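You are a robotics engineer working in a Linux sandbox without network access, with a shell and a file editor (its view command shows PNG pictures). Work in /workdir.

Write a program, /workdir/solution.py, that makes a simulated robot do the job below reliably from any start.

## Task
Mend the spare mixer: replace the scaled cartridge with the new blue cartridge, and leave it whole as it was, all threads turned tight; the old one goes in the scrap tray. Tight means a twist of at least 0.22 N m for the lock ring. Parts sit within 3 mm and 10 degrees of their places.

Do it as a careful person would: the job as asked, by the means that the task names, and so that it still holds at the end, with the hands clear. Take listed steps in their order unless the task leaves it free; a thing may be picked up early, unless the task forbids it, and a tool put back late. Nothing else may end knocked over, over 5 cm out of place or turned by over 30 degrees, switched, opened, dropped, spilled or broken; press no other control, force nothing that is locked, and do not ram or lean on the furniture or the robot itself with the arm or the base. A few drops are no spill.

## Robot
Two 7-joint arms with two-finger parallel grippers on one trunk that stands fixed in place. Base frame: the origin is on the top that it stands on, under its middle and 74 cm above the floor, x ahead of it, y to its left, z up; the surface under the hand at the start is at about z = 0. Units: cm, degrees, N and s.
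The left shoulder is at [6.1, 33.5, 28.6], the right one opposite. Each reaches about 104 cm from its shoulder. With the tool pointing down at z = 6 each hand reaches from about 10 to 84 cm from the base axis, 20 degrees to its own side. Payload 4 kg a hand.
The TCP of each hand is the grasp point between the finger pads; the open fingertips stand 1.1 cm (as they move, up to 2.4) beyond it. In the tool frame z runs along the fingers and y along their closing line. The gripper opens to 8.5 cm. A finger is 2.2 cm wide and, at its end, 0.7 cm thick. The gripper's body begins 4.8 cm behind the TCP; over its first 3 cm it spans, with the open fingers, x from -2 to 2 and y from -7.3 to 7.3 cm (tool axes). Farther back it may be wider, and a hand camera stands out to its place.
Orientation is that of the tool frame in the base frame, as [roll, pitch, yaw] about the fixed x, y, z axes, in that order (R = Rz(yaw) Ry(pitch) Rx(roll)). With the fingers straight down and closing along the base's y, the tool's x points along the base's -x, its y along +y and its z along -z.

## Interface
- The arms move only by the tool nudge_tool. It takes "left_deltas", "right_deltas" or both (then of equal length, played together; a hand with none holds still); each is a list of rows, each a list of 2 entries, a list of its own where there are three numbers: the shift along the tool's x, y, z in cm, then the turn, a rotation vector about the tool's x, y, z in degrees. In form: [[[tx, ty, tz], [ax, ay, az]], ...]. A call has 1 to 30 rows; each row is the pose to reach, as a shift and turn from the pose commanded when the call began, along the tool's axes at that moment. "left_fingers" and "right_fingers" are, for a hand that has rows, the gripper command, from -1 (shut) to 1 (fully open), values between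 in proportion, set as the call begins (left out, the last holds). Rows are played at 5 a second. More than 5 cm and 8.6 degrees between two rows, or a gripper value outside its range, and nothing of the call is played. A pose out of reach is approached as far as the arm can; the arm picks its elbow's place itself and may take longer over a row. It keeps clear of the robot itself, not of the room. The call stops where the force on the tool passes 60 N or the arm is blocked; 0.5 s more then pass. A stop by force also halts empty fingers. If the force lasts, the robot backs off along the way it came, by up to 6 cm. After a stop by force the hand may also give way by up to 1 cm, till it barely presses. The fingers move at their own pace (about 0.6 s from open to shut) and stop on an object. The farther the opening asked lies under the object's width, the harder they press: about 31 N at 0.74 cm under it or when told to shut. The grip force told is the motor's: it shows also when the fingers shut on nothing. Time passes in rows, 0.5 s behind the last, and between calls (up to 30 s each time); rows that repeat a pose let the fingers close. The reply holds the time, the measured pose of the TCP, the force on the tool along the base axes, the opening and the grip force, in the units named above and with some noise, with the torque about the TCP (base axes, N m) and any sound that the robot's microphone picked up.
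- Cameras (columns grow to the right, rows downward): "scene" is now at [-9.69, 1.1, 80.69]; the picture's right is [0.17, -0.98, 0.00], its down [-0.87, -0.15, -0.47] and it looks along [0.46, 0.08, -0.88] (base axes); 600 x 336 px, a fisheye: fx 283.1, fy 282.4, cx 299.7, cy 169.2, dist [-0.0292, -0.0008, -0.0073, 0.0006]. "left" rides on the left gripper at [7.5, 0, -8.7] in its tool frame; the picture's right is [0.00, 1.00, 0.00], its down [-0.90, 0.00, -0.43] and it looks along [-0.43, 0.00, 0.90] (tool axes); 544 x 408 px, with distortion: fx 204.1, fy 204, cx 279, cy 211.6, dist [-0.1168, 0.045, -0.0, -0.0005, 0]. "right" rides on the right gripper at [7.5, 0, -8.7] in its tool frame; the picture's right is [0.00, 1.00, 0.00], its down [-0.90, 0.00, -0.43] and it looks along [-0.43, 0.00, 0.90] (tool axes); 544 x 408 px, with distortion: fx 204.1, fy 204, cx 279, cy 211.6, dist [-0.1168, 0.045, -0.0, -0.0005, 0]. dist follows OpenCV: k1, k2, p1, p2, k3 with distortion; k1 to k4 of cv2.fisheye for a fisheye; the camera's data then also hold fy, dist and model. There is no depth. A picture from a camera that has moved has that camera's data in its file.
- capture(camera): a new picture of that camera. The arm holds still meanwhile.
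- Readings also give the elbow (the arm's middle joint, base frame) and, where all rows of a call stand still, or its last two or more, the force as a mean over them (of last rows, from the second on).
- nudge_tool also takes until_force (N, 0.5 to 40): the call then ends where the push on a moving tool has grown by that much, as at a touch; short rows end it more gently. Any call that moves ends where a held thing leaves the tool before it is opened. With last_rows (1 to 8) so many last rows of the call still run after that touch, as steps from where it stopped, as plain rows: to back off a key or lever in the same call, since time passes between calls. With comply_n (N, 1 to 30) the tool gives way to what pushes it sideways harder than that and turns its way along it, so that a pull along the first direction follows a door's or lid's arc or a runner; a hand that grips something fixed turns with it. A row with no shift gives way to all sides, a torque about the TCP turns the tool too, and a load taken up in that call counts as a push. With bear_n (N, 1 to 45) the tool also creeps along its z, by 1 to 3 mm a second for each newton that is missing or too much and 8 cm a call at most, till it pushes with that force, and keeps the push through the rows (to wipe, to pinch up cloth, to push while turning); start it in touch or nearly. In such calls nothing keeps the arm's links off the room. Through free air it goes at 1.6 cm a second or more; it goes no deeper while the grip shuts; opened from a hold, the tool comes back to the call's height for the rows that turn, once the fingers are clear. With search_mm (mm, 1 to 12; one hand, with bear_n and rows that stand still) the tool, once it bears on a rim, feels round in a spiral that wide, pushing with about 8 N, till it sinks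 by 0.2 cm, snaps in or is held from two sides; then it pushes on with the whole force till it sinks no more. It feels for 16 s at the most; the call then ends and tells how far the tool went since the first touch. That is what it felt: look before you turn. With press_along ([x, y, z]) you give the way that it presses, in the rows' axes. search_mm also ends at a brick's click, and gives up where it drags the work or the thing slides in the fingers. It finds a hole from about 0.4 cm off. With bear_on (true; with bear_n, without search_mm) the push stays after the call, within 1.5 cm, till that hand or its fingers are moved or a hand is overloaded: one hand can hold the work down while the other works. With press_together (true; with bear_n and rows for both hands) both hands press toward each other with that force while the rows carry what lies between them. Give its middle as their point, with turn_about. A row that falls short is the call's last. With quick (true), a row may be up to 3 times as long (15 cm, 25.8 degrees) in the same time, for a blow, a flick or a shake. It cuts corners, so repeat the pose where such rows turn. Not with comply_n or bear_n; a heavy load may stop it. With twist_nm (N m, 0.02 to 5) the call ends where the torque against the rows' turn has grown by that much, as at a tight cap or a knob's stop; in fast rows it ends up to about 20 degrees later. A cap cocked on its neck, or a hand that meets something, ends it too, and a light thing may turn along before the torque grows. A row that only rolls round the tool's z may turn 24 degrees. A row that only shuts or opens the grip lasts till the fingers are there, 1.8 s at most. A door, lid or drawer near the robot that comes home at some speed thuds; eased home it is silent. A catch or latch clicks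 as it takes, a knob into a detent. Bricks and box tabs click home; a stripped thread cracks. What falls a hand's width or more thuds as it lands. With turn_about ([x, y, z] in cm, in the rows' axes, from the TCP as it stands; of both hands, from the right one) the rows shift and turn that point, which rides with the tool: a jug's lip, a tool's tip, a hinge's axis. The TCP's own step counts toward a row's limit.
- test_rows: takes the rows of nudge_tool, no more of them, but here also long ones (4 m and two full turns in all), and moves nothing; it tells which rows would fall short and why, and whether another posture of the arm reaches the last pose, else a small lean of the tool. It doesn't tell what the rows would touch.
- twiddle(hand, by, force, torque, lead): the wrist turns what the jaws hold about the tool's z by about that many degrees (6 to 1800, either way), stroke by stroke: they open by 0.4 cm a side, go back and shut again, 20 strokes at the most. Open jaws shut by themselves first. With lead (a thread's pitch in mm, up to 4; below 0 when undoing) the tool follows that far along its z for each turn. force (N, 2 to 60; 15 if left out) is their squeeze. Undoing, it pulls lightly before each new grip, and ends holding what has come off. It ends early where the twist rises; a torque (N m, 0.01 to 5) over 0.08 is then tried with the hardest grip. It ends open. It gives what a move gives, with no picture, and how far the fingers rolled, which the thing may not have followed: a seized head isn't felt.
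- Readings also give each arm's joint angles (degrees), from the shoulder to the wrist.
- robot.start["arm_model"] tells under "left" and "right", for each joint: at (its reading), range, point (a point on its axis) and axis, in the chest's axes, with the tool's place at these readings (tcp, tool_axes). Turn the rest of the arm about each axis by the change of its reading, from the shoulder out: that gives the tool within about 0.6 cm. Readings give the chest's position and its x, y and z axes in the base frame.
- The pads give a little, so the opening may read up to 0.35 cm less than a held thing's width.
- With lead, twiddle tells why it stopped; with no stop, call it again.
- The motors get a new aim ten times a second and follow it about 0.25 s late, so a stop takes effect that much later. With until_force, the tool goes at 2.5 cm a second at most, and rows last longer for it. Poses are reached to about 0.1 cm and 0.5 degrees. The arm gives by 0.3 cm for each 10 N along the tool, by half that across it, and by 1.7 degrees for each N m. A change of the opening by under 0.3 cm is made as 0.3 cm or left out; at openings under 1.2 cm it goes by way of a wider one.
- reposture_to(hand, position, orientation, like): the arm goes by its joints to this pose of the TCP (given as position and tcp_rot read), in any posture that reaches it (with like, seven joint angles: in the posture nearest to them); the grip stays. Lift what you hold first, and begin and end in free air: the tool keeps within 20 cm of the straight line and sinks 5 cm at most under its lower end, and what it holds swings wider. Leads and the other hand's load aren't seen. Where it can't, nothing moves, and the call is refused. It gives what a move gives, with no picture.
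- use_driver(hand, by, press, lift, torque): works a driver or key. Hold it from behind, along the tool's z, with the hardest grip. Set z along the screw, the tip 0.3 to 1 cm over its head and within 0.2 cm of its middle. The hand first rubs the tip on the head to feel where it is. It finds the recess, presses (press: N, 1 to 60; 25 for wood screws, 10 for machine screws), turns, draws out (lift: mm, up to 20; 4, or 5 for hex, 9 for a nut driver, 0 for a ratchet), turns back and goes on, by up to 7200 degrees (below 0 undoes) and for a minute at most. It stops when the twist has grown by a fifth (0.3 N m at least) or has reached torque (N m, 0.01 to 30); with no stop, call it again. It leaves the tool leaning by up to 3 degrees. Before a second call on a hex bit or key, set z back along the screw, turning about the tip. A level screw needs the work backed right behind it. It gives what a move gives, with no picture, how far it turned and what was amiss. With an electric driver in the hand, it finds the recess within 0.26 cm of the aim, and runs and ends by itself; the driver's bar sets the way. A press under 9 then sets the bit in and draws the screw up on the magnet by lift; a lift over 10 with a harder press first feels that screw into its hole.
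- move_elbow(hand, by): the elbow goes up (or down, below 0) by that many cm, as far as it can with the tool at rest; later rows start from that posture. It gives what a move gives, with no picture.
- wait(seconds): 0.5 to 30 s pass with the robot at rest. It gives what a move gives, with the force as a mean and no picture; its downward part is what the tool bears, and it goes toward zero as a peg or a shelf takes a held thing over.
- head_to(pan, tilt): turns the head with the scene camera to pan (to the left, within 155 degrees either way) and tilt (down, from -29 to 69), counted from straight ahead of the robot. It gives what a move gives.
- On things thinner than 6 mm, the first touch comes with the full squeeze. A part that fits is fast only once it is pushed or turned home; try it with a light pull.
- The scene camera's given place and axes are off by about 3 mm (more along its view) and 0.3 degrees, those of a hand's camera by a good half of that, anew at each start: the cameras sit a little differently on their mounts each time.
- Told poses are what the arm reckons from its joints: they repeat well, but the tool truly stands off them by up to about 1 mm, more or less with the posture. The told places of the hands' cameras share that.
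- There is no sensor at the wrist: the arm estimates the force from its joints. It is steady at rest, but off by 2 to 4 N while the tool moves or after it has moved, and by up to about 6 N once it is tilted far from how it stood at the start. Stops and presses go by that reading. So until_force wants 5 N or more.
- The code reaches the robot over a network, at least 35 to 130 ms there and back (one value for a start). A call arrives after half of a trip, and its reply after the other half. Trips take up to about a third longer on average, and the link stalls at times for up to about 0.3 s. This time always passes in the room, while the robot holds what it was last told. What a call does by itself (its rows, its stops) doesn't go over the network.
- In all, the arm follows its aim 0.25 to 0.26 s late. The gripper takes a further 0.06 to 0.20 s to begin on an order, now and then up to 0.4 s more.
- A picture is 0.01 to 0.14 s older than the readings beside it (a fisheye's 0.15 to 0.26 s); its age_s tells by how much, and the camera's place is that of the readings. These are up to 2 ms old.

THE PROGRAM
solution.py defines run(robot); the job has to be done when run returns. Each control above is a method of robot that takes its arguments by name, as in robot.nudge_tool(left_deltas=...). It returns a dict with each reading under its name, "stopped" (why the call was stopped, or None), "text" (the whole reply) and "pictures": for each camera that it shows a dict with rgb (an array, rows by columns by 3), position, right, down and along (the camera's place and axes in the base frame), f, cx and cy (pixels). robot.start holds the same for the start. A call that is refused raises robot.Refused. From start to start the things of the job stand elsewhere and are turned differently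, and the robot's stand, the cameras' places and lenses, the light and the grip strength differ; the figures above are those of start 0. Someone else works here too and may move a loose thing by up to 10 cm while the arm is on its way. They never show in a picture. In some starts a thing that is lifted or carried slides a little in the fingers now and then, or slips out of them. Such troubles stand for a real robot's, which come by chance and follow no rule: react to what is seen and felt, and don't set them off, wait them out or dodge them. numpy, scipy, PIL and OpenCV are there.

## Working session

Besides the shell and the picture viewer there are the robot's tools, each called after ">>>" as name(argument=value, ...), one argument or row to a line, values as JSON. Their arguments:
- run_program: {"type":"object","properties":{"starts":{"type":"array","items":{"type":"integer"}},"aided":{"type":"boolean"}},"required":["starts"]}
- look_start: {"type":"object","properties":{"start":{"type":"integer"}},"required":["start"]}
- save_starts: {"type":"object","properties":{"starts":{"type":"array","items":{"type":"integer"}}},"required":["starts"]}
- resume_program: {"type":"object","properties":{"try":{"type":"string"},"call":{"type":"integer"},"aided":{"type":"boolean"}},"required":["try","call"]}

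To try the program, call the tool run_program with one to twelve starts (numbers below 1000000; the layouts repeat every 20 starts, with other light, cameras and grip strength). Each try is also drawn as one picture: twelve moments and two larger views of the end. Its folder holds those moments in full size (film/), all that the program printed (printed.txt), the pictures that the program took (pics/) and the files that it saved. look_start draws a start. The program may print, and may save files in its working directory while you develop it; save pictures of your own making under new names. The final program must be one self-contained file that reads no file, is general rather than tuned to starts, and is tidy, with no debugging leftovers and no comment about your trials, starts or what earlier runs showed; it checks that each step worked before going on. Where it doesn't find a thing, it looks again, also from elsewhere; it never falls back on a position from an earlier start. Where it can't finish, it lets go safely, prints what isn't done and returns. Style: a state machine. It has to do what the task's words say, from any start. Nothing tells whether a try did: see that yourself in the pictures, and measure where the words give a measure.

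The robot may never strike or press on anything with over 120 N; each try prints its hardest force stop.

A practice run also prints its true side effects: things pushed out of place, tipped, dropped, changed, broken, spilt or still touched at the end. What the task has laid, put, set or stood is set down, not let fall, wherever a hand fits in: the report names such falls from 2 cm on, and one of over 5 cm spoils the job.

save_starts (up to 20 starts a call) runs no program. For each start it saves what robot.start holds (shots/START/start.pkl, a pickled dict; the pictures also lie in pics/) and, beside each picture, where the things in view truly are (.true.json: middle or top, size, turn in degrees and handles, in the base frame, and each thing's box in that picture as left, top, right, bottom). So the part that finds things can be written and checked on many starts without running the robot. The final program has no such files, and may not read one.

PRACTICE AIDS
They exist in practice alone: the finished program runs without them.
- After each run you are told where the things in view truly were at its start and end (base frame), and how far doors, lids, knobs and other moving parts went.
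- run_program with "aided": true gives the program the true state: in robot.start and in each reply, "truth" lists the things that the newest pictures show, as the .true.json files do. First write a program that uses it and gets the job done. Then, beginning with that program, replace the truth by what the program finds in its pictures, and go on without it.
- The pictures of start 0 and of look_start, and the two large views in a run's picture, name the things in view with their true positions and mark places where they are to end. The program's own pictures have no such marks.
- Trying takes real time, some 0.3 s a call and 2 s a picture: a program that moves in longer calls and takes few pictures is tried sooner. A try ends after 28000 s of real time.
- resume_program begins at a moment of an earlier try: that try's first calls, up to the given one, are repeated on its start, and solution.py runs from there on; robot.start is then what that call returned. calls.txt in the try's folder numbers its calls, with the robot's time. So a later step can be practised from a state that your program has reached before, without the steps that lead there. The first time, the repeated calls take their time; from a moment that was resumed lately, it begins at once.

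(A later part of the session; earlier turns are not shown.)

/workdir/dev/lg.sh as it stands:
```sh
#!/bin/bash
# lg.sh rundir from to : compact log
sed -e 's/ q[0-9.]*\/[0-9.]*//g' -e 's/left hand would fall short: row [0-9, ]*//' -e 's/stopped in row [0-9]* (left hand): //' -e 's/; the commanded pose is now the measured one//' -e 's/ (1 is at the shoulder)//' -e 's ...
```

```bash
cd /workdir; cp dev/sol.py solution.py; dev/lg.sh 066_start118 1 200 210 | grep -n "" | sed -n 40,140p
```

```text
40: straighten [-90.3, -23.6, -129.2, 83.9, 161.7, -81.1, -128.3] -> [-109.5, -18.4, -159.2, 84.6, 173.3, -78.1, -139.2] 1.8 ['left hand out of reach, approached as far as the arm can: row 1']
41: unreachable (row 3: the arm would meet the robot's body; short by 7.5 cm and 36.0 degrees; another posture of the arm reac
42:    (+20)
43: fallen handle [ 20.33 -22.5 1.71 93.79 17.2 2.04] 0.29 4.5
44: search handle [ 20.33 -22.5 1.71 93.79 17.2 2.04] TRUE [[20.1, -18.7, 1.9], -86.0, 19]
45: measure handle [ 20.39 -22.48 1.58 93.6 19. 0. ] err [ 0.03 -0.11] -0.4 tilt 19
46: stands_ready True
47:INSPECT call 155 t 189.1 dome cover
48: straighten [-83.3, -27.9, -115.3, 83.7, 154.8, -84.0, -125.9] -> [-99.1, -20.2, -144.1, 84.3, 168.2, -79.2, -138.3] 1.9 ['left hand out of reach, approached as far as the arm can: row 1']
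49: look_into_mixer [30.08 -6.5 0. 88.91 0. 0. ] dome cover err [-0.02 -0.03] -1.1 tilt 0
50:TAKE_OFF call 161 t 195.9 dome cover
51: touch 19.06 lowest 18.25
52: feel dome cover 0.0
53: grab dome cover [30.1 -6.52 16.43 88.9 0.1 0. ] [ 0.05 0. -2.55] 5.51
54:PUT_AWAY call 172 t 213.2 dome cover
55: heard 214.6 pop
56: INJECT dome cover [-5.26 2.46 23.82]
57: heard 218.9 thud
58: !! INHAND 218.9 dome cover [ 0.06 -0. 16.18] tilt 0 [24.8, -4.1, 6.5] op 6.49
59: ## put_away: the dome cover has slipped
60:RECOVER call 177 t 220.7 lock ring
61:INSPECT call 181 t 226.3 lock ring
62: straighten [-88.7, -24.4, -126.3, 83.8, 160.4, -81.7, -126.2] -> [-109.4, -18.4, -159.1, 84.7, 173.5, -78.2, -138.3] 1.8 ['left hand out of reach, approached as far as the arm can: row 1']
63: look_into_mixer [30.06 -6.49 0. 88.55 0. 0. ] lock ring err [-0.04 -0.02] -1.4 tilt 0
64:RETRIEVE call 187 t 231.4 lock ring
65: straighten [-89.5, -23.9, -128.0, 83.8, 161.3, -81.4, -128.2] -> [-109.3, -18.4, -158.9, 84.5, 173.4, -78.2, -139.4] 1.8 ['left hand out of reach, approached as far as the arm can: row 1']
66: unreachable (row 4: the arm would meet the robot's body; short by 1.5 cm and 8.0 degrees; another posture of the arm reach
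67:    (+7)
68: fallen dome cover [24.51 -4.3 5.23 36.45 6.72 -0.18] 0.196 3.4
69: search dome cover [24.51 -4.3 5.23 36.45 6.72 -0.18] TRUE [[24.8, -4.1, 6.5], -89.0, 0]
70: measure dome cover None
71: stands_ready False
72: grab dome cover [ 24.25 -4.31 7.7 21.8 -14.8 -0. ] [-0.35 -0.04 -2.47] 5.51
73: unreachable (row 5: joint 6, 7 at its end; short by 0.4 cm and 8.0 degrees; another posture o
74:    (+1)
75: !! INHAND 302.7 dome cover [ 0.01 0.01 -0.06] tilt 7 [36.7, 17.3, 7.2] op 5.51
76: !! INHAND 308.4 dome cover [-0.06 0.01 -0.03] tilt 4 [36.7, 17.3, 2.7] op 5.51
77: touch 3.86 lowest 0.0 true-believed [-0.01 0.12 -0.12 55.35 3.42] off axis 
78: release [ 37.81 15.27 8.06 118.7 -21.3 0.2 ]
79:INSPECT call 244 t 311.0 lock ring
80: straighten [-77.3, -43.6, -87.3, 83.3, 136.3, -96.8, -134.2] -> [-110.0, -18.5, -159.8, 84.5, 173.5, -78.1, -168.2] 3.2 ['left hand out of reach, approached as far as the arm can: row 1']
81: look_into_mixer [30.06 -6.5 0. 89.69 0. 0. ] lock ring err [-0.04 -0.03] -0.3 tilt 0
82:RETRIEVE call 251 t 321.1 lock ring
83: straighten [-89.2, -24.0, -127.5, 83.9, 161.0, -81.3, -128.0] -> [-106.1, -19.0, -154.6, 84.4, 172.0, -78.4, -138.1] 1.7 ['left hand out of reach, approached as far as the arm can: row 1']
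84: unreachable (row 3: joint 6, 7 at its end; short by 2.4 cm and 16.0 degrees; another posture of 
85:    (+2)
86: fallen dome cover [ 36.78 17.22 1.3 256.53 -2.14 3.46] 0.38 3.2
87: search dome cover [ 36.78 17.22 1.3 256.53 -2.14 3.46] TRUE [[36.7, 17.4, 2.5], 9.0, 0]
88: measure dome cover [ 36.77 17.25 1. 256.53 -2.14 3.46] err [ 0.07 -0.15] 67.5 tilt 0
89: stands_ready True
90:INSPECT call 284 t 358.6 lock ring
91: straighten [-77.6, -40.4, -91.7, 83.4, 139.5, -94.1, -107.9] -> [-97.5, -20.8, -140.8, 84.1, 166.6, -79.8, -132.7] 2.4 ['left hand out of reach, approached as far as the arm can: row 1']
92: look_into_mixer [30.06 -6.49 0. 89.2 0. 0. ] lock ring err [-0.04 -0.02] -0.8 tilt 0
93:UNSCREW call 290 t 366.9 lock ring
94: touch 18.14 lowest 17.3
95: feel lock ring 0.0
96: roll 20 yaw 35.1 z 16.35 T -0.36 F [1.0, 0.4, 0.0] False -70.0
97: roll 220 yaw 180.3 z 16.45 T -0.22 F [1.4, -4.6, 0.6] False 76.0
98: roll 75 yaw 180.7 z 16.45 T -0.21 F [3.5, -8.2, 0.9] False 77.0
99: roll 74 yaw 180.6 z 16.47 T -0.22 F [4.3, -9.8, 2.0] False 77.0
100: roll 74 yaw 180.9 z 16.48 T -0.24 F [2.0, -10.5, 3.3] False 77.0
101: roll 74 yaw 181.1 z 16.53 T -0.22 F [1.6, -11.8, 1.4] False 77.0
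102: roll 74 yaw 181.4 z 16.48 T -0.15 F [1.2, -11.1, 1.0] False 78.0
103: roll 74 yaw 181.6 z 16.49 T -0.16 F [0.9, -11.7, 1.4] False 78.0
104: roll 73 yaw 182.1 z 16.52 T -0.14 F [-0.1, -10.4, 2.6] False 79.0
105: roll 73 yaw 182.3 z 16.49 T -0.06 F [0.2, -10.4, 1.8] False 79.0
106: !! MOVED 397.3 blue cartridge [25.1, 16.2, 4.4] -150.0 -> [25.1, 16.5, 4.4] -150.0 0
107: !! MOVED 397.3 dome cover [36.6, 17.9, 2.5] 9.0 -> [36.6, 18.2, 2.5] 9.0 0
108: !! MOVED 397.3 spare mixer [30.1, -1.1, 8.1] -90.0 -> [30.1, -0.8, 8.1] -90.0 0
109: !! MOVED 397.3 scrap tray [34.6, -24.0, 2.3] -90.0 -> [34.6, -23.7, 2.3] -90.0 0
110: roll 73 yaw 182.7 z 16.43 T -0.09 F [-0.3, -7.1, 3.1] False 79.0
111: roll 72 yaw 183.0 z 16.43 T -0.07 F [-0.5, -8.7, 2.0] False 80.0
112: roll 72 yaw 183.3 z 16.47 T -0.06 F [-0.4, -10.2, 3.3] False 80.0
113: roll 72 yaw 183.5 z 16.52 T -0.12 F [1.5, -10.4, 2.4] False 80.0
114: !! MOVED 400.4 blue cartridge [25.1, 16.6, 4.4] -150.0 -> [25.1, 16.9, 4.4] -150.0 0
115: !! MOVED 400.4 lock ring [30.1, -5.5, 15.1] 80.0 -> [30.1, -5.2, 15.0] 81.0 0
116: !! MOVED 400.4 dome cover [36.6, 18.2, 2.5] 9.0 -> [36.6, 18.6, 2.5] 9.0 0
117: !! MOVED 400.4 mixer handle [20.1, -17.9, 1.9] -86.0 -> [20.1, -17.6, 1.9] -85.0 19
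118: !! MOVED 400.4 scaled cartridge [30.1, -5.7, 15.3] -90.0 -> [30.1, -5.4, 15.2] -90.0 0
119: !! MOVED 400.4 spare mixer [30.1, -0.7, 8.1] -90.0 -> [30.1, -0.4, 8.1] -90.0 0
120: !! MOVED 400.4 scrap tray [34.6, -23.7, 2.3] -90.0 -> [34.6, -23.3, 2.3] -90.0 0
121: roll 72 yaw 183.6 z 16.42 T -0.08 F [0.3, -6.6, 1.6] False 81.0
122: roll 71 yaw 183.9 z 16.42 T -0.1 F [-0.1, -7.9, 3.5] False 81.0
123: roll 71 yaw 184.1 z 16.48 T -0.11 F [0.3, -8.9, 3.7] False 81.0
124: !! MOVED 402.8 blue cartridge [25.1, 16.9, 4.4] -150.0 -> [25.1, 17.2, 4.4] -150.0 0
125: !! MOVED 402.8 lock ring [30.1, -5.2, 15.1] 81.0 -> [30.1, -4.9, 15.0] 82.0 0
126: !! MOVED 402.8 dome cover [36.6, 18.6, 2.5] 9.0 -> [36.6, 18.9, 2.5] 9.0 0
127: !! MOVED 402.8 mixer handle [20.1, -17.6, 1.9] -85.0 -> [20.1, -17.3, 1.9] -85.0 19
128: !! MOVED 402.8 spare mixer [30.1, -0.4, 8.1] -90.0 -> [30.1, -0.1, 8.1] -90.0 0
129: !! MOVED 402.8 scrap tray [34.6, -23.3, 2.3] -90.0 -> [34.6, -23.0, 2.3] -90.0 0
130: roll 71 yaw 184.5 z 16.42 T -0.08 F [1.4, -5.4, 2.9] False 82.0
131: roll 70 yaw 184.8 z 16.41 T -0.14 F [0.0, -8.5, 3.6] False 82.0
132: roll 70 yaw 185.0 z 16.43 T -0.15 F [1.2, -10.3, 3.4] False 82.0
133: roll 70 yaw 185.2 z 16.44 T -0.16 F [-0.7, -10.3, 3.4] False 82.0
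134: !! MOVED 405.9 blue cartridge [25.1, 17.2, 4.4] -150.0 -> [25.1, 17.5, 4.4] -150.0 0
135: !! MOVED 405.9 lock ring [30.1, -4.9, 15.1] 82.0 -> [30.2, -4.6, 15.0] 83.0 0
136: !! MOVED 405.9 dome cover [36.6, 18.9, 2.5] 9.0 -> [36.6, 19.2, 2.5] 9.0 0
137: !! MOVED 405.9 mixer handle [20.1, -17.3, 1.9] -85.0 -> [20.2, -17.0, 1.9] -85.0 19
138: !! MOVED 405.9 scrap tray [34.6, -23.0, 2.3] -90.0 -> [34.7, -22.7, 2.3] -90.0 0
139: roll 70 yaw 185.7 z 16.41 T -0.13 F [-0.6, -7.6, 3.7] False 83.0
140: roll 69 yaw 186.0 z 16.44 T -0.13 F [-1.4, -9.4, 4.5] False 83.0
```

View /workdir/runs/066_start118/film.png

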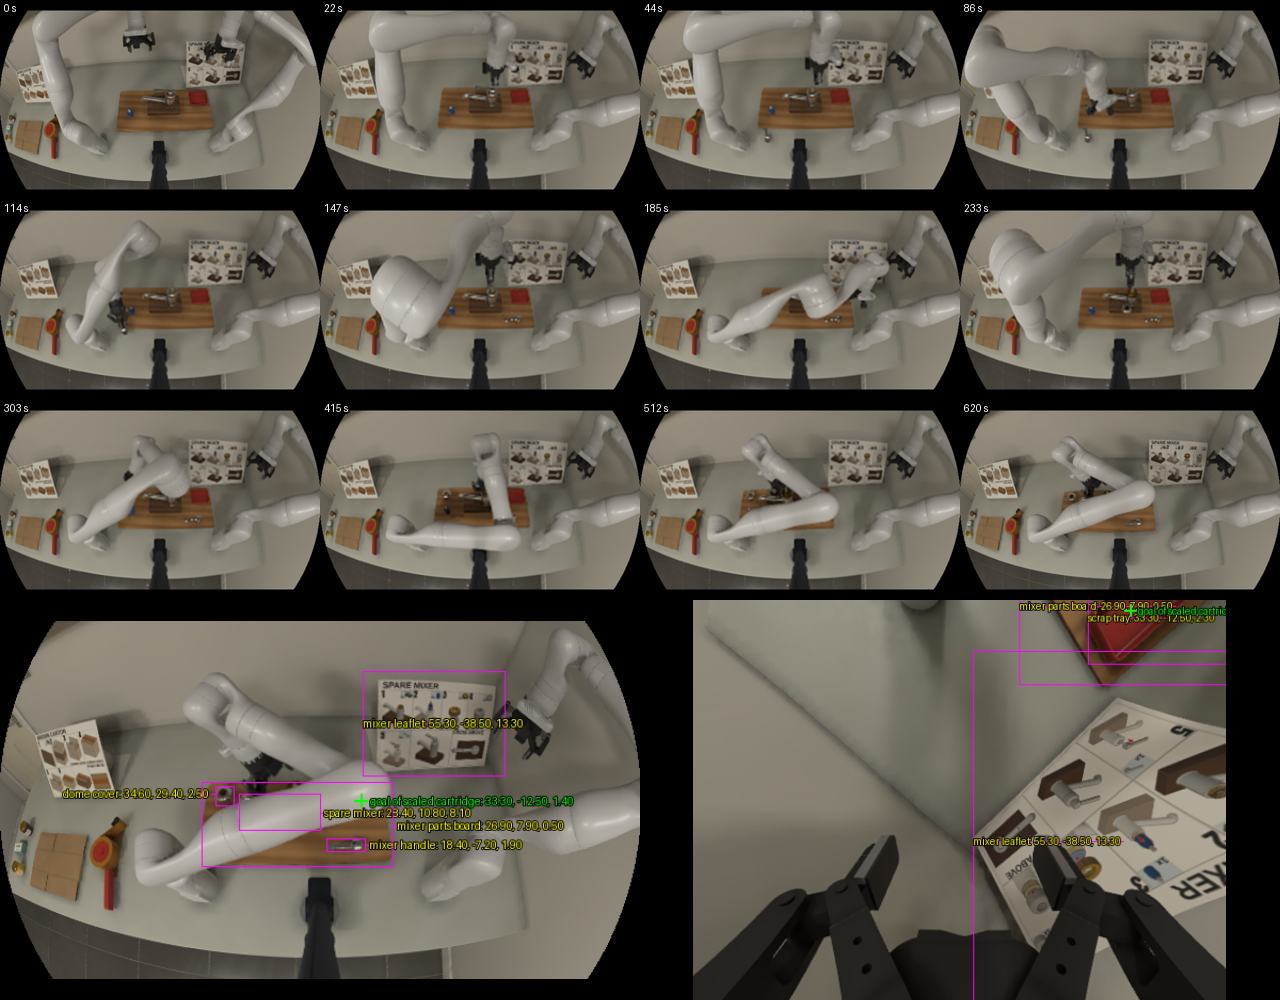

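```bash
cd /workdir; dev/lg.sh 066_start118 10 40 260; echo; echo =====119; dev/lg.sh 066_start119 1 400 240 | grep -v "^ roll" | tail -75
```

```text
 grab handle [30.08 -6.45 19.67 90.8 0. 0. ] [-0.02 0. -2.59] 3.4
PUT_AWAY call 24 t 33.5 handle
 heard 34.6 pop
 INJECT handle [-1.1 -1. 24.2]
 !! INHAND 38.2 mixer handle [-22.98 17.09 21.1 ] tilt 150 [11.7, 18.7, 1.9] op 4.39
 !! INHAND 39.8 mixer handle [ 0.4 -0.19 0.29] tilt 169 [11.9, 18.3, 1.6] op 0.0
 ## put_away: the handle has slipped
RECOVER call 29 t 39.8 dome cover
INSPECT call 33 t 45.3 dome cover
 look_into_mixer [30.05 -6.47 0. 90.35 0. 0. ] dome cover err [-0.05 0. ] 0.3 tilt 0
RETRIEVE call 36 t 47.4 dome cover
 unreachable (row 3: joint 4 at its end; short by 9.1 cm and 0.0 degrees; another posture of the arm re
    (+23)
 fallen handle [ 8.33 17.03 2.51 17. -11.81 -174.51] 0.136 4.4
 search handle [ 8.33 17.03 2.51 17. -11.81 -174.51] TRUE [[11.9, 18.3, 1.6], -161.0, 169]
 stands_ready False
 unreachable (row 6: joint 4 at its end; short by 0.9 cm and 13.0 degrees; another posture of
    (+1)
 grab handle [ 12.94 18.63 2.5 198. -45.1 0.2 ] [ 3.49 0.1 -3.4 ] 1.6
 unreachable (row 4: the arm would meet the robot's body; short by 1.6 cm and 5.0 degrees; another posture
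 !! INHAND 123.9 mixer handle [-0.03 0.02 0. ] tilt 100 [18.7, -5.2, 11.3] op 1.6
 !! INHAND 131.7 mixer handle [0.04 0.01 0.01] tilt 55 [19.8, -22.4, 11.0] op 1.6
 touch 6.64 lowest 0.0 true-believed [ 0.09 -2.42 5.73 -1.96 108.28] off axis 
 !! MOVED 139.4 mixer handle [19.8, -22.4, 6.0] -90.0 -> [19.9, -20.5, 4.6] -90.0 27
 !! MOVED 140.6 mixer handle [19.9, -20.5, 4.6] -90.0 -> [20.1, -18.7, 1.9] -86.0 19
 release [ 19.77 -16.86 8.25 90.3 69.8 -0.1 ]
INSPECT call 99 t 140.6 dome cover
 straighten [-79.8, -32.9, -104.9, 83.5, 148.5, -87.7, -116.6] -> [-105.8, -19.1, -153.9, 84.3, 171.7, -78.8, -138.0] 2.4 ['left hand out of reach, approached as far as the arm can: row 1']
 look_into_mixer [30.1 -6.49 0. 88.86 0. 0. ] dome cover err [-0. -0.02] -1.1 tilt 0
RETRIEVE call 106 t 151.6 dome cover
 straighten [-90.3, -23.6, -129.2, 83.9, 161.7, -81.1, -128.3] -> [-109.5, -18.4, -159.2, 84.6, 173.3, -78.1, -139.2] 1.8 ['left hand out of reach, approached as far as the arm can: row 1']

=====119
RETRIEVE call 355 t 534.4 lock ring
 unreachable (row 4: the arm would meet the other arm; short by 12.5 cm and 0.0 degrees; another posture of the arm reaches the l
    (+2)
 fallen dome cover [ 18.33 -14.05 0.63 -11.15 -13.87 -2. ] 0.291 3.3
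 search dome cover [ 18.33 -14.05 0.63 -11.15 -13.87 -2. ] TRUE [[18.0, -13.8, 2.0], -101.0, 13]
 measure dome cover [ 18.29 -14.03 0. -11.15 -13.87 -2. ] err [0.35 0.09] -90.2 tilt 13
 stands_ready True
INSPECT call 385 t 571.4 lock ring
 look_into_mixer [35.08 -1.49 0. 89.61 0. 0. ] lock ring err [-0.02 0.08] -0.4 tilt 0
PUT_ON call 388 t 575.0 lock ring
 measure dome cover [ 18.31 -14.05 0. -11.15 -13.87 -2. ] err [0.38 0.07] -90.2 tilt 13
 still_there False
 measure dome cover [ 18.28 -14.02 0. -11.15 -13.87 -2. ] err [0.34 0.1 ] -90.2 tilt 13
 still_there False
 measure dome cover [ 18.3 -14.02 0. -11.15 -13.87 -2. ] err [0.36 0.1 ] -90.2 tilt 13
 still_there False
 measure dome cover [ 18.31 -14. 0. -11.15 -13.87 -2. ] err [0.37 0.12] -90.2 tilt 13
 still_there False
 ## put_on: the dome cover does not keep its place
RECOVER call 417 t 605.4 lock ring
INSPECT call 421 t 611.8 lock ring
 look_into_mixer [35.09 -1.45 0. 90.04 0. 0. ] lock ring err [-0.01 0.12] 0.0 tilt 0
RETRIEVE call 424 t 614.8 lock ring
 unreachable (row 5: the arm would meet the other arm; short by 12.0 cm and 0.0 degrees; another posture of the arm reaches the l
    (+5)
 ## retrieve: the hand falls short
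RECOVER call 451 t 640.6 lock ring
INSPECT call 455 t 645.3 lock ring
 unreachable (row 1: the arm would meet the other arm; short by 9.8 cm and 0.0 degrees; another posture of the arm reaches the la
    (+47)
 ## inspect: the hand cannot get over the mixer
RECOVER call 503 t 645.3 lock ring
INSPECT call 507 t 656.5 lock ring
 unreachable (row 1: the arm would meet the other arm; short by 9.8 cm and 0.0 degrees; another posture of the arm reaches the la
    (+46)
 ## inspect: the hand cannot get over the mixer
RECOVER call 554 t 656.5 lock ring
INSPECT call 558 t 667.4 lock ring
 unreachable (row 1: the arm would meet the other arm; short by 9.8 cm and 0.0 degrees; another posture of the arm reaches the la
    (+45)
 ## inspect: the hand cannot get over the mixer
RECOVER call 604 t 667.4 lock ring
INSPECT call 608 t 678.1 lock ring
 unreachable (row 1: the arm would meet the other arm; short by 9.8 cm and 0.0 degrees; another posture of the arm reaches the la
    (+44)
 ## inspect: the hand cannot get over the mixer
RECOVER call 653 t 678.1 lock ring
INSPECT call 657 t 688.6 lock ring
 unreachable (row 1: the arm would meet the other arm; short by 9.8 cm and 0.0 degrees; another posture of the arm reaches the la
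    (+43)
 ## inspect: the hand cannot get over the mixer
RECOVER call 701 t 688.6 lock ring
INSPECT call 705 t 698.9 lock ring
 unreachable (row 1: the arm would meet the other arm; short by 9.8 cm and 0.0 degrees; another posture of the arm reaches the la
    (+42)
 ## inspect: the hand cannot get over the mixer
RECOVER call 748 t 698.9 lock ring
INSPECT call 752 t 709.3 lock ring
 unreachable (row 1: the arm would meet the other arm; short by 9.8 cm and 0.0 degrees; another posture of the arm reaches the la
    (+41)
 ## inspect: the hand cannot get over the mixer
RECOVER call 794 t 709.3 lock ring
INSPECT call 798 t 719.7 lock ring
 unreachable (row 1: the arm would meet the other arm; short by 9.8 cm and 0.0 degrees; another posture of the arm reaches the la
    (+40)
 ## inspect: the hand cannot get over the mixer
RECOVER call 839 t 719.7 lock ring
INSPECT call 843 t 729.8 lock ring
 unreachable (row 1: the arm would meet the other arm; short by 9.8 cm and 0.0 degrees; another posture of the arm reaches the la
    (+39)
 ## inspect: the hand cannot get over the mixer
LEAVE call 883 t 729.8 lock ring
 ## leave: the hand falls short
 ## Not done: dome cover, handle not in place.
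END 888 740.7 [('blue cartridge', [35.1, -1.6, 15.2], -90.0, 0), ('dome cover', [18.0, -13.8, 2.0], -101.0, 13), ('mixer handle', [25.2, -0.7, 1.9], 99.0, 19), ('spare mixer', [35.1, 3.3, 8.1], -90.0, 0), ('scrap tray', [39.6, -19.5, 2.3], 
```

View /workdir/runs/066_start119/film.png

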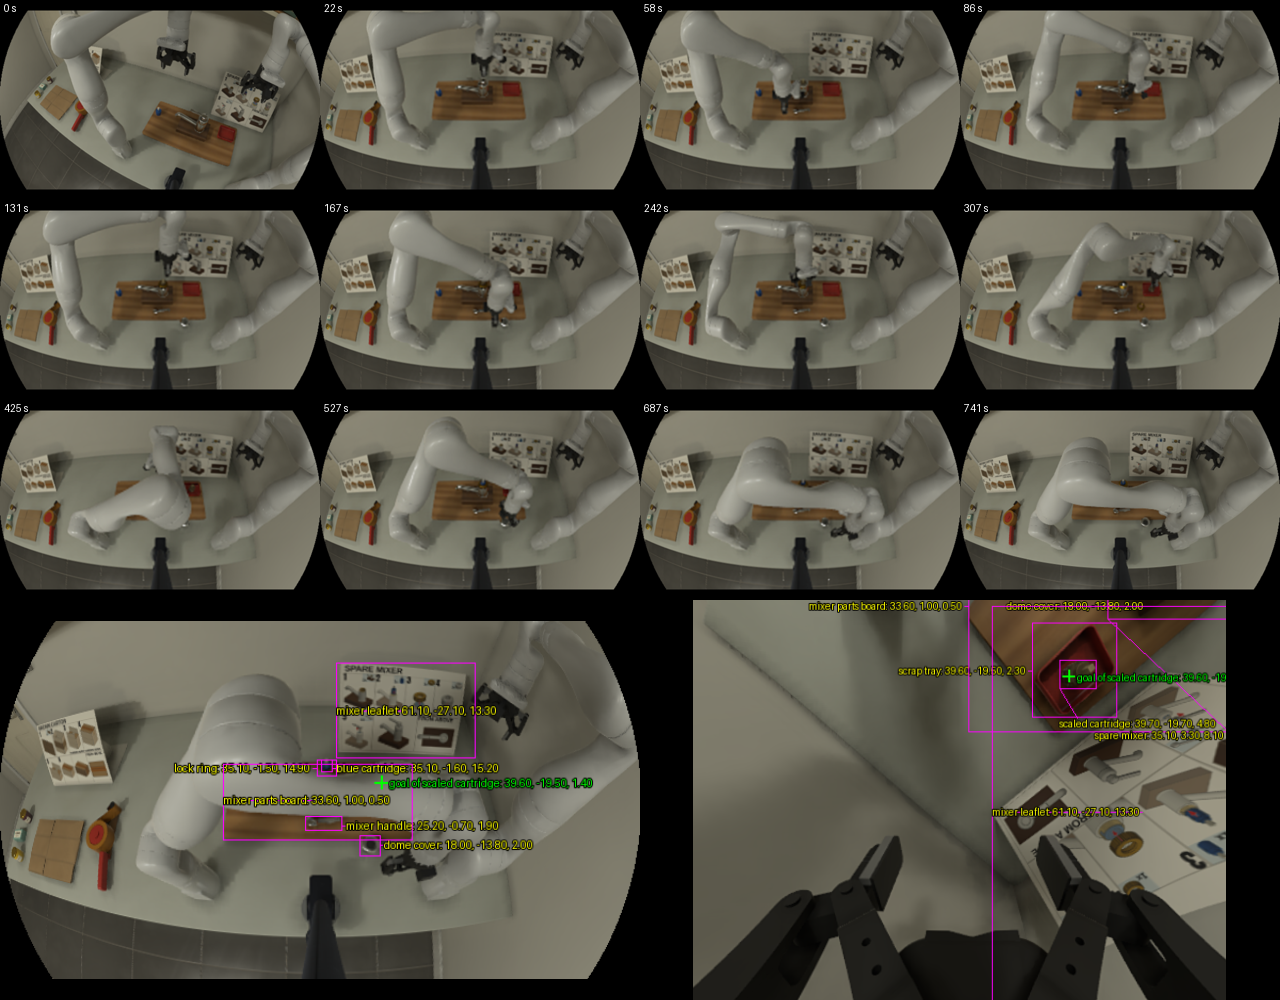

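```bash
cd /workdir; dev/lg.sh 066_start110 12 75 230 | grep -v "^ roll"; echo =====104;  dev/lg.sh 066_start104 1 500 200 | grep -v "^ roll" | grep -n "" | grep -B14 -A3 "##" | sed -n 20,130p
```

```text
PUT_AWAY call 30 t 45.8 handle
 heard 47.0 pop
 INJECT handle [-3.85 -3.37 24.23]
 heard 51.0 thud
 !! INHAND 51.0 mixer handle [ 2.41 6.36 20.9 ] tilt 42 [20.0, 1.2, 2.3] op 4.4
 ## put_away: the handle has slipped
RECOVER call 35 t 52.7 dome cover
INSPECT call 39 t 58.5 dome cover
 look_into_mixer [30.15 3.52 0. 90.13 0. 0. ] dome cover err [0.05 0.09] 0.1 tilt 0
RETRIEVE call 42 t 60.7 dome cover
 fallen handle [ 23.28 -0.69 1.91 139.3 16.49 -31.07] 0.217 4.8
 search handle [ 23.28 -0.69 1.91 139.3 16.49 -31.07] TRUE [[20.0, 1.2, 2.3], -41.0, 42]
 stands_ready False
 touch 7.01 lowest 2.76
 !! MOVED 116.2 mixer handle [19.9, 1.1, 2.3] -40.0 -> [18.0, -1.3, 2.1] -33.0 176
 drag handle [18.58 -8.84 8.06 -0.1 0.3 -0.2 ] believed [ 18.78 -8.49 1.91 139.3 16.49 -31.07] TRUE [[18.0, -1.3, 2.1], -33.0, 176]
INSPECT call 73 t 120.5 dome cover
 straighten [-7.5, 22.9, -79.1, 97.2, 22.6, 79.1, 104.9] -> [42.4, 7.1, -8.5, 98.5, 1.0, 74.4, 8.8] 8.8 []
 look_into_mixer [30.16 3.54 0. 89.2 0. 0. ] dome cover err [0.06 0.11] -0.8 tilt 0
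RETRIEVE call 79 t 135.0 dome cover
 fallen handle [ 21.03 -3.24 3.29 147.46 -4.08 177.17] 0.229 4.5
 search handle [ 21.03 -3.24 3.29 147.46 -4.08 177.17] TRUE [[18.0, -1.3, 2.1], -33.0, 176]
 stands_ready False
 unreachable (row 6: the arm would meet the other arm; short by 0.7 cm and 51.0 degrees; another pos
    (+3)
 grab handle [ 20.42 -2.77 3.58 -32.5 -30.1 0.4 ] [ 0.59 -0.05 -0.52] 3.41
 unreachable (row 7: joint 4 at its end; short by 1.2 cm and 32.0 degrees; another posture of th
    (+3)
 !! INHAND 200.2 mixer handle [0.1 0.13 0.14] tilt 135 [20.0, -9.5, 12.3] op 3.41
 !! INHAND 208.2 mixer handle [-0.04 -0.02 0.01] tilt 94 [23.4, -10.1, 11.1] op 3.41
 touch 3.43 lowest 0.0 true-believed [ 0.45 0.67 6.93 -159.01 183.73] off axis 
 !! MOVED 216.2 mixer handle [23.4, -10.1, 6.1] -177.0 -> [26.6, -12.7, 2.1] 117.0 176
 release [ 18.42 -12.67 5.91 209.6 56. 0.2 ]
INSPECT call 123 t 217.5 dome cover
 look_into_mixer [30.15 3.53 0. 89.53 0. 0. ] dome cover err [0.05 0.1 ] -0.5 tilt 0
RETRIEVE call 127 t 225.9 dome cover
 fallen handle [ 25.08 -9.59 3.14 296.18 -4.94 -177.93] 0.284 4.4
 search handle [ 25.08 -9.59 3.14 296.18 -4.94 -177.93] TRUE [[26.6, -12.7, 2.1], 117.0, 176]
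 stands_ready False
 grab handle [ 25.86 -9.96 3.58 146.5 -29.8 0.3 ] [ 0.5 -0.01 -0.64] 3.37
 !! MOVED 283.1 scrap tray [34.6, -14.5, 2.3] -90.0 -> [35.1, -14.6, 2.3] -87.0 0
 unreachable (row 6: the arm would meet the other arm; short by 2.1 cm and 34.0 degrees; another posture of the arm reac
    (+3)
 !! INHAND 293.4 mixer handle [-0.02 0.05 -0.04] tilt 102 [22.5, -4.3, 10.3] op 3.32
 !! INHAND 294.6 mixer handle [-0.02 -0.09 0.04] tilt 96 [21.9, -3.6, 10.4] op 3.32
 !! INHAND 299.7 mixer handle [-0.04 0.01 0.36] tilt 100 [22.1, -3.5, 5.5] op 3.32
 touch 3.76 lowest 0.0 true-believed [ 2.02 0.01 6.11 16.07 159.95] off axis 
 !! MOVED 302.3 mixer handle [22.1, -3.5, 5.5] 135.0 -> [25.1, -4.3, 2.1] 139.0 176
 release [ 16.11 -4.83 6.38 209.9 54.7 0.1 ]
INSPECT call 170 t 303.6 dome cover
 look_into_mixer [30.15 3.54 0. 88.91 0. 0. ] dome cover err [0.05 0.11] -1.1 tilt 0
RETRIEVE call 174 t 311.8 dome cover
 fallen handle [ 22.51 -2. 3.23 -40.91 -3.68 176.83] 0.258 4.9
 search handle [ 22.51 -2. 3.23 -40.91 -3.68 176.83] TRUE [[25.1, -4.3, 2.1], 139.0, 176]
 stands_ready False
 grab handle [ 22.16 -2.01 3.55 -10.9 -14.9 -0. ] [ 0.23 0.09 -0.37] 3.37
 unreachable (row 6: joint 4 at its end; short by 0.7 cm and 11.0 degrees; another posture of
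    (+32)
 !! INHAND 395.2 mixer handle [ 0.02 -0.11 0.26] tilt 143 [24.2, -3.0, 21.0] op 3.37
 !! INHAND 402.1 mixer handle [-0.03 -0. 0.05] tilt 103 [24.0, -6.2, 10.5] op 3.37
 touch 9.57 lowest 0.0 true-believed [ 0.03 1.53 0.37 -9.16 49.24] off axis 
 !! MOVED 410.8 mixer handle [23.9, -6.4, 5.9] -40.0 -> [23.9, -6.9, 2.3] -53.0 90
 release [ 20.69 -10.12 11.8 208.7 59.6 -0.2 ]
INSPECT call 245 t 412.1 dome cover
=====104
37: search handle [ 17.56 -13.42 1.71 279.05 17.79 13.93] TRUE [[17.8, -17.1, 1.9], 98.0, 19]
38: measure handle [ 17.23 -13.53 1.58 277.32 19. 0. ] err [-0.06 -0.07] -0.7 tilt 19
39: stands_ready True
40:INSPECT call 119 t 195.6 dome cover
41: look_into_mixer [30.14 -6.54 0. 89.26 0. 0. ] dome cover err [ 0.04 -0.07] -0.7 tilt 0
42:TAKE_OFF call 123 t 203.7 dome cover
43: touch 19.04 lowest 18.25
44: feel dome cover 0.0
45: heard 219.6 pop
46: grab dome cover [30.16 -6.56 16.37 89.3 0.1 0.1 ] [ 0.01 -0. -2.52] 5.51
47:PUT_AWAY call 132 t 219.6 dome cover
48: INJECT dome cover [-1.85 -3.92 23.73]
49: heard 225.0 thud
50: !! INHAND 225.0 dome cover [20.15 10.13 20.02] tilt 180 [17.8, -30.4, 2.5] op 6.53
51: ## put_away: the dome cover has slipped
52:RECOVER call 137 t 226.6 lock ring
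53:INSPECT call 141 t 232.3 lock ring
54: look_into_mixer [30.1 -6.58 0. 88.92 0. 0. ] lock ring err [ 0. -0.11] -1.1 tilt 0
--
101: touch 3.85 lowest 0.0 true-believed [ 0.5 -0.92 2.38 113.32 130.59] off axis 
102: !! MOVED 481.0 dome cover [21.4, -26.6, 3.2] -73.0 -> [20.6, -26.1, 2.5] -68.0 180
103: release [ 17.12 -24.06 6.14 149.9 59.7 0.1 ]
104:INSPECT call 418 t 482.2 lock ring
105: straighten [17.7, 34.2, -72.5, 82.8, 32.7, 86.4, -58.9] -> [51.8, 18.5, -10.3, 84.0, 3.5, 78.0, -2.1] 4.9 []
106: look_into_mixer [30.1 -6.59 0. 89.45 0. 0. ] lock ring err [-0. -0.12] -0.6 tilt 0
107:RETRIEVE call 425 t 496.2 lock ring
108: unreachable (row 2: the arm would meet the robot's body; short by 1.1 cm and 5.0 degrees; no clear posture reaches the las
109:    (+31)
110: fallen dome cover [ 20.59 -26.2 4.19 118.48 0.71 -179.48] 0.375 2.8
111: search dome cover [ 20.59 -26.2 4.19 118.48 0.71 -179.48] TRUE [[20.6, -26.1, 2.5], -68.0, 180]
112: stands_ready False
113: unreachable (row 1: the arm would meet the robot's body; short by 6.0 cm and 26.0 degrees; another posture 
114:    (+2)
115: ## retrieve: row 1 steps farther than a row can; nothing moved
116:RECOVER call 482 t 529.6 lock ring
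117:INSPECT call 486 t 536.6 lock ring
118: look_into_mixer [30.13 -6.59 0. 89.29 0. 0. ] lock ring err [ 0.03 -0.12] -0.7 tilt 0
--
254: touch 19.17 lowest 18.25
255: heard 1288.4 snap
256: !! STOP 1014 1289.3 [30.04, -6.45, 20.95] the held thing left the tool
257: feel dome cover 0.0
258:INSPECT call 1015 t 1290.3 dome cover
259: look_into_mixer [30.02 -6.57 0. 89.27 0. 0. ] dome cover err [ 0.02 -0.1 ] -0.7 tilt 0
260:PUT_ON call 1018 t 1292.1 dome cover
261: measure handle [ 17.16 -13.51 1.58 277.49 19. 0. ] err [-0.02 -0.05] -0.5 tilt 19
262: still_there True
263: still_there True
264: grab handle [ 17.33 -14.31 4.08 97.6 -18.9 -0.2 ] [-0.07 0. -2.61] 3.46
265: INJECT handle [-1.92 -1.23 23.66]
266: heard 1324.0 thud
267: !! INHAND 1324.0 mixer handle [-3.01 -8.65 20.1 ] tilt 90 [20.1, -4.5, 2.3] op 4.49
268: ## put_on: the handle has slipped
269:RECOVER call 1035 t 1325.6 dome cover
270:INSPECT call 1039 t 1331.2 dome cover
271: look_into_mixer [30.01 -6.57 0. 90.35 0. 0. ] dome cover err [ 0.01 -0.1 ] 0.4 tilt 0
--
291: look_into_mixer [30.01 -6.57 0. 90.16 0. 0. ] dome cover err [ 0.01 -0.1 ] 0.2 tilt 0
292:RETRIEVE call 1107 t 1450.4 dome cover
293: unreachable (row 3: joint 4 at its end; short by 6.8 cm and 32.0 degrees; another posture of the arm r
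294:    (+3)
295: fallen handle [ 25.49 10.36 1.72 168.54 17.85 -5.71] 0.326 4.3
296: search handle [ 25.49 10.36 1.72 168.54 17.85 -5.71] TRUE [[21.8, 11.1, 1.9], -12.0, 19]
297: measure handle [ 25.43 10.25 1.58 169.31 19. 0. ] err [ 0.03 -0.09] 1.3 tilt 19
298: stands_ready True
299:INSPECT call 1137 t 1486.8 dome cover
300: look_into_mixer [30.01 -6.58 0. 89.32 0. 0. ] dome cover err [ 0.01 -0.11] -0.7 tilt 0
301:PUT_ON call 1140 t 1491.2 dome cover
302: measure handle [ 25.41 10.23 1.58 169.06 19. 0. ] err [ 0.01 -0.1 ] 1.1 tilt 19
303: unreachable (row 6: joint 4 at its end; short by 1.0 cm and 0.0 degrees; another posture of the arm reach
304:    (+4)
305: ## put_on: the hand cannot get at the handle
306:RECOVER call 1148 t 1495.5 dome cover
307:INSPECT call 1152 t 1502.0 dome cover
308: look_into_mixer [30.02 -6.58 0. 89.41 0. 0. ] dome cover err [ 0.02 -0.11] -0.6 tilt 0
309:RETRIEVE call 1155 t 1505.5 dome cover
310: unreachable (row 2: joint 4 at its end; short by 5.6 cm and 27.0 degrees; another posture of the ar
311:    (+3)
312: fallen handle [ 25.48 10.31 1.64 169.01 17.79 -2.4 ] 0.32 4.2
313: search handle [ 25.48 10.31 1.64 169.01 17.79 -2.4 ] TRUE [[21.8, 11.1, 1.9], -12.0, 19]
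314: measure handle [ 25.43 10.21 1.58 169.35 19. 0. ] err [ 0.04 -0.13] 1.4 tilt 19
315: stands_ready True
316:INSPECT call 1185 t 1541.5 dome cover
317: look_into_mixer [30.01 -6.6 0. 89.01 0. 0. ] dome cover err [ 0.01 -0.13] -1.0 tilt 0
318:PUT_ON call 1189 t 1547.0 dome cover
319: measure handle [ 25.46 10.21 1.58 169.01 19. 0. ] err [ 0.06 -0.13] 1.0 tilt 19
320: unreachable (row 6: joint 4 at its end; short by 1.0 cm and 0.0 degrees; another posture of the arm reach
321:    (+3)
322: ## put_on: the hand cannot get at the handle
323:RECOVER call 1196 t 1551.3 dome cover
324:INSPECT call 1200 t 1557.6 dome cover
325: look_into_mixer [30.03 -6.57 0. 89.11 0. 0. ] dome cover err [ 0.03 -0.1 ] -0.9 tilt 0
--
343: touch 21.33 lowest 18.88 true-believed [-0.05 0.3 0. -7.9 1.7 ] off axis [0.02 0.46]
344: touch 20.16 lowest 18.88 true-believed [-0.1 0.22 0. -8. 2.1 ] off axis [-0.08 0.06]
345: !! MOVED 1656.9 mixer handle [30.4, -3.1, 18.7] -98.0 -> [30.1, -3.0, 18.5] -93.0 4
346: release [ 30. -6.82 24.63 269.9 0. 0.1 ]
347:INSPECT call 1268 t 1658.1 dome cover
348: look_into_mixer [29.98 -6.55 0. 88.87 0. 0. ] handle err [-0.02 0.02] -1.1 tilt 0
349:PRESS_HOME call 1271 t 1664.0 handle
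350: touch 21.75 lowest 20.83
351: heard 1673.8 snap
352: feel handle 0.0
353:INSPECT call 1277 t 1674.8 handle
354: straighten [17.2, 35.4, -74.5, 82.8, 34.1, 87.0, 1.1] -> [51.8, 18.6, -10.1, 83.9, 3.2, 78.0, -2.3] 4.2 []
355: look_into_mixer [30.04 -6.59 0. 87.31 0. 0. ] handle err [ 0.04 -0.02] -2.7 tilt 0
356:LEAVE call 1283 t 1683.1 handle
357: ## The mixer is mended.
358:END 1288 1689.7 [('blue cartridge', [30.0, -6.6, 15.2], -91.0, 0), ('dome cover', [30.0, -6.5, 15.3], 177.0, 0), ('mixer handle', [30.3, -3.1, 18.5], -94.0, 0), ('scrap tray', [34.6, -24.5, 2.3], -90.
```

```bash
cd /workdir; dev/lg.sh 066_start110 76 175 230 | grep -v "^ roll"
```

```text
 look_into_mixer [30.14 3.52 0. 89.61 0. 0. ] dome cover err [0.04 0.09] -0.4 tilt 0
RETRIEVE call 249 t 420.7 dome cover
 fallen handle [ 24.99 -10.53 2.59 127.89 7.66 87.35] 0.21 4.4
 search handle [ 24.99 -10.53 2.59 127.89 7.66 87.35] TRUE [[23.9, -6.9, 2.3], -53.0, 90]
 stands_ready False
 grab handle [ 24.24 -6.58 3.61 299.4 -0.5 0.2 ] [ 3.8 -1.26 -1.04] 0.68
 unreachable (row 3: the arm would meet the robot's body; short by 1.2 cm and 19.0 degrees; another posture of the
    (+31)
 !! STOP 313 510.9 [22.34, -16.04, 9.28] the held thing left the tool
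 !! INHAND 510.9 mixer handle [0.82 0.3 8.69] tilt 155 [25.3, -22.0, 1.9] op 0.0
 ## retrieve: the handle has slipped
RECOVER call 313 t 510.9 dome cover
INSPECT call 317 t 519.5 dome cover
 look_into_mixer [30.16 3.54 0. 88.99 0. 0. ] dome cover err [0.06 0.11] -1.0 tilt 0
RETRIEVE call 320 t 523.5 dome cover
 straighten [-8.2, 26.5, -84.6, 97.3, 26.7, 81.0, 9.7] -> [43.3, 7.3, -7.7, 98.3, 1.1, 74.7, 8.8] 4.8 []
 unreachable (row 3: the arm would meet the robot's body; short by 1.6 cm and 8.0 degrees; no clear posture reaches the last p
    (+2)
 fallen handle [ 22.11 -23.84 2.44 21.51 -13.45 -160.21] 0.202 4.4
 search handle [ 22.11 -23.84 2.44 21.51 -13.45 -160.21] TRUE [[25.3, -22.0, 1.9], -159.0, 155]
 stands_ready False
 touch 5.67 lowest 1.42
 !! MOVED 580.5 mixer handle [25.3, -22.0, 1.9] -159.0 -> [24.8, -23.9, 1.6] -148.0 169
 drag handle [ 17.95 -22.45 7.83 119.9 0. -0.1 ] believed [ 17.11 -23.84 2.44 21.51 -13.45 -160.21] TRUE [[24.8, -23.9, 1.6], -148.0, 169]
INSPECT call 355 t 582.5 dome cover
 look_into_mixer [30.15 3.54 0. 89.77 0. 0. ] dome cover err [0.05 0.11] -0.2 tilt 0
RETRIEVE call 359 t 587.4 dome cover
 straighten [98.0, 8.7, 55.8, 100.1, -7.4, 75.0, 49.4] -> [45.0, 7.3, -5.7, 98.3, 0.8, 74.8, 9.4] 4.6 []
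 unreachable (row 3: the arm would meet the robot's body; short by 2.8 cm and 13.0 degrees; no clear posture reaches the last 
    (+11)
 fallen handle [ 21.82 -25.94 2.36 31.43 -10.52 -176.14] 0.238 4.6
 search handle [ 21.82 -25.94 2.36 31.43 -10.52 -176.14] TRUE [[24.8, -23.9, 1.6], -148.0, 169]
 stands_ready False
 unreachable (row 1: the arm would meet the other arm; short by 1.7 cm and 21.0 degrees; another posture of 
    (+2)
 grab handle [ 22.31 -25.19 2.57 61.7 29.7 0. ] [-0.68 0.04 -0.59] 3.37
 !! INHAND 650.3 mixer handle [-0.03 0.04 -0.05] tilt 91 [21.0, -5.7, 10.7] op 3.37
 touch 3.63 lowest 0.0 true-believed [ 0.16 1.43 6.36 0.52 150.43] off axis 
 !! MOVED 658.4 mixer handle [21.0, -5.6, 5.7] 178.0 -> [23.9, -3.8, 2.1] 177.0 176
 release [ 19.31 -10.37 6.58 89.7 -49.1 -0.1 ]
INSPECT call 410 t 659.6 dome cover
 look_into_mixer [30.15 3.53 0. 90.12 0. 0. ] dome cover err [0.05 0.1 ] 0.1 tilt 0
RETRIEVE call 414 t 665.7 dome cover
 fallen handle [ 20.36 -3.64 3.25 -3.9 -4.45 -178.98] 0.232 4.4
 search handle [ 20.36 -3.64 3.25 -3.9 -4.45 -178.98] TRUE [[23.9, -3.8, 2.1], 177.0, 176]
 stands_ready False
 unreachable (row 5: the arm would meet the robot's body; short by 1.6 cm and 21.0 degrees; another postu
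    (+1)
 !! MOVED 724.2 mixer handle [23.9, -3.8, 2.1] 177.0 -> [24.2, -3.5, 2.1] 174.0 175
 grab handle [ 21.41 -3.36 3.7 162.2 -29.6 -0.6 ] [ 0.47 0.04 -0.61] 3.32
 unreachable (row 8: joint 4 at its end; short by 3.0 cm and 0.0 degrees; another posture of the arm re
    (+3)
 !! INHAND 738.4 mixer handle [ 0. -0.04 -0.05] tilt 98 [23.5, -6.4, 16.6] op 3.32
 !! INHAND 741.0 mixer handle [-0.07 -0.01 0.03] tilt 90 [22.8, -6.7, 10.9] op 3.32
 touch 3.48 lowest 0.0 true-believed [ 1.63 0.2 6.64 -1.82 165.31] off axis 
 !! MOVED 749.1 mixer handle [22.7, -6.8, 6.0] -59.0 -> [23.4, -2.7, 2.1] -80.0 176
 release [ 18.43 -10.12 6. 209.8 55.9 -0.2 ]
INSPECT call 460 t 750.4 dome cover
 look_into_mixer [30.13 3.45 0. 89.68 0. 0. ] dome cover err [0.03 0.02] -0.3 tilt 0
RETRIEVE call 464 t 758.9 dome cover
 fallen handle [ 24.1 -6.19 3.32 101.46 -3.52 175.56] 0.229 4.7
 search handle [ 24.1 -6.19 3.32 101.46 -3.52 175.56] TRUE [[23.4, -2.7, 2.1], -80.0, 176]
 stands_ready False
 grab handle [ 23.92 -6.81 3.58 251.3 29.9 0. ] [-0.45 -0.04 -0.46] 3.37
 unreachable (row 5: joint 4 at its end; short by 0.2 cm and 17.0 degrees; another posture of the
    (+13)
 !! INHAND 838.6 mixer handle [ 0.02 -0.03 0.05] tilt 115 [36.5, 15.6, 22.2] op 3.37
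 !! INHAND 841.9 mixer handle [ 0.03 -0.02 0.04] tilt 94 [35.7, 21.1, 10.4] op 3.37
 !! INHAND 846.7 mixer handle [ 0.1 -0.17 0.16] tilt 92 [35.5, 21.0, 5.7] op 3.32
 touch 9.64 lowest 0.0 true-believed [-0.44 -1.39 0.17 3.91 32.44] off axis 
 !! MOVED 849.4 mixer handle [35.6, 21.1, 5.7] -3.0 -> [36.1, 21.2, 2.3] 6.0 90
 release [ 37.35 26.49 11.81 269.8 -60.2 -0.1 ]
INSPECT call 515 t 850.6 dome cover
 look_into_mixer [30.11 3.45 0. 89.09 0. 0. ] dome cover err [0.01 0.02] -0.9 tilt 0
RETRIEVE call 519 t 860.7 dome cover
 fallen handle [ 39.58 22.98 2.54 185.44 3.64 -89.22] 0.195 5.1
 search handle [ 39.58 22.98 2.54 185.44 3.64 -89.22] TRUE [[36.1, 21.2, 2.3], 6.0, 90]
 stands_ready False
 grab handle [ 36.48 20.95 3.74 194.2 -14.6 0.2 ] [-3.71 -1.24 -0.25] 0.68
 unreachable (row 3: joint 4 at its end; short by 3.7 cm and 12.0 degrees; another postu
    (+3)
 !! INHAND 925.2 mixer handle [ 0.11 -0.01 -0.05] tilt 42 [28.5, -7.9, 20.6] op 0.68
 !! INHAND 930.4 mixer handle [-0.11 -0. 0.04] tilt 33 [23.3, -14.2, 7.8] op 0.68
 touch 3.69 lowest 0.0 true-believed [ 0.55 -0.06 1.28 2.19 24.38] off axis 
 !! MOVED 938.5 mixer handle [23.3, -14.2, 2.6] 103.0 -> [23.1, -14.3, 2.4] 111.0 15
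 !! MOVED 939.8 mixer handle [23.1, -14.3, 2.4] 111.0 -> [20.9, -14.4, 1.9] 90.0 18
 release [ 18.41 -13.6 5.92 269.5 -10.1 59.7 ]
INSPECT call 561 t 939.8 dome cover
 straighten [6.2, 12.2, -53.3, 97.4, -169.8, -75.4, 29.3] -> [42.5, 7.2, -8.3, 98.4, 0.9, 74.6, 9.0] 11.0 []
 look_into_mixer [30.14 3.45 0. 90.1 0. 0. ] dome cover err [0.04 0.02] 0.1 tilt 0
RETRIEVE call 568 t 960.3 dome cover
 unreachable (row 4: the arm would meet the other arm; short by 9.6 cm and 0.0 degrees; another posture of the arm reaches the la
 fallen handle [ 21.07 -10.7 1.47 269.86 18.1 1.06] 0.325 5.2
 search handle [ 21.07 -10.7 1.47 269.86 18.1 1.06] TRUE [[20.9, -14.4, 1.9], 90.0, 18]
 measure handle [ 21.01 -10.74 1.58 269.47 19. 0. ] err [ 0.11 -0.01] -0.5 tilt 18
 stands_ready True
INSPECT call 598 t 1010.7 dome cover
 look_into_mixer [30.11 3.48 0. 89.41 0. 0. ] dome cover err [0.01 0.05] -0.6 tilt 0
TAKE_OFF call 602 t 1018.8 dome cover
 touch 19.07 lowest 18.25
```

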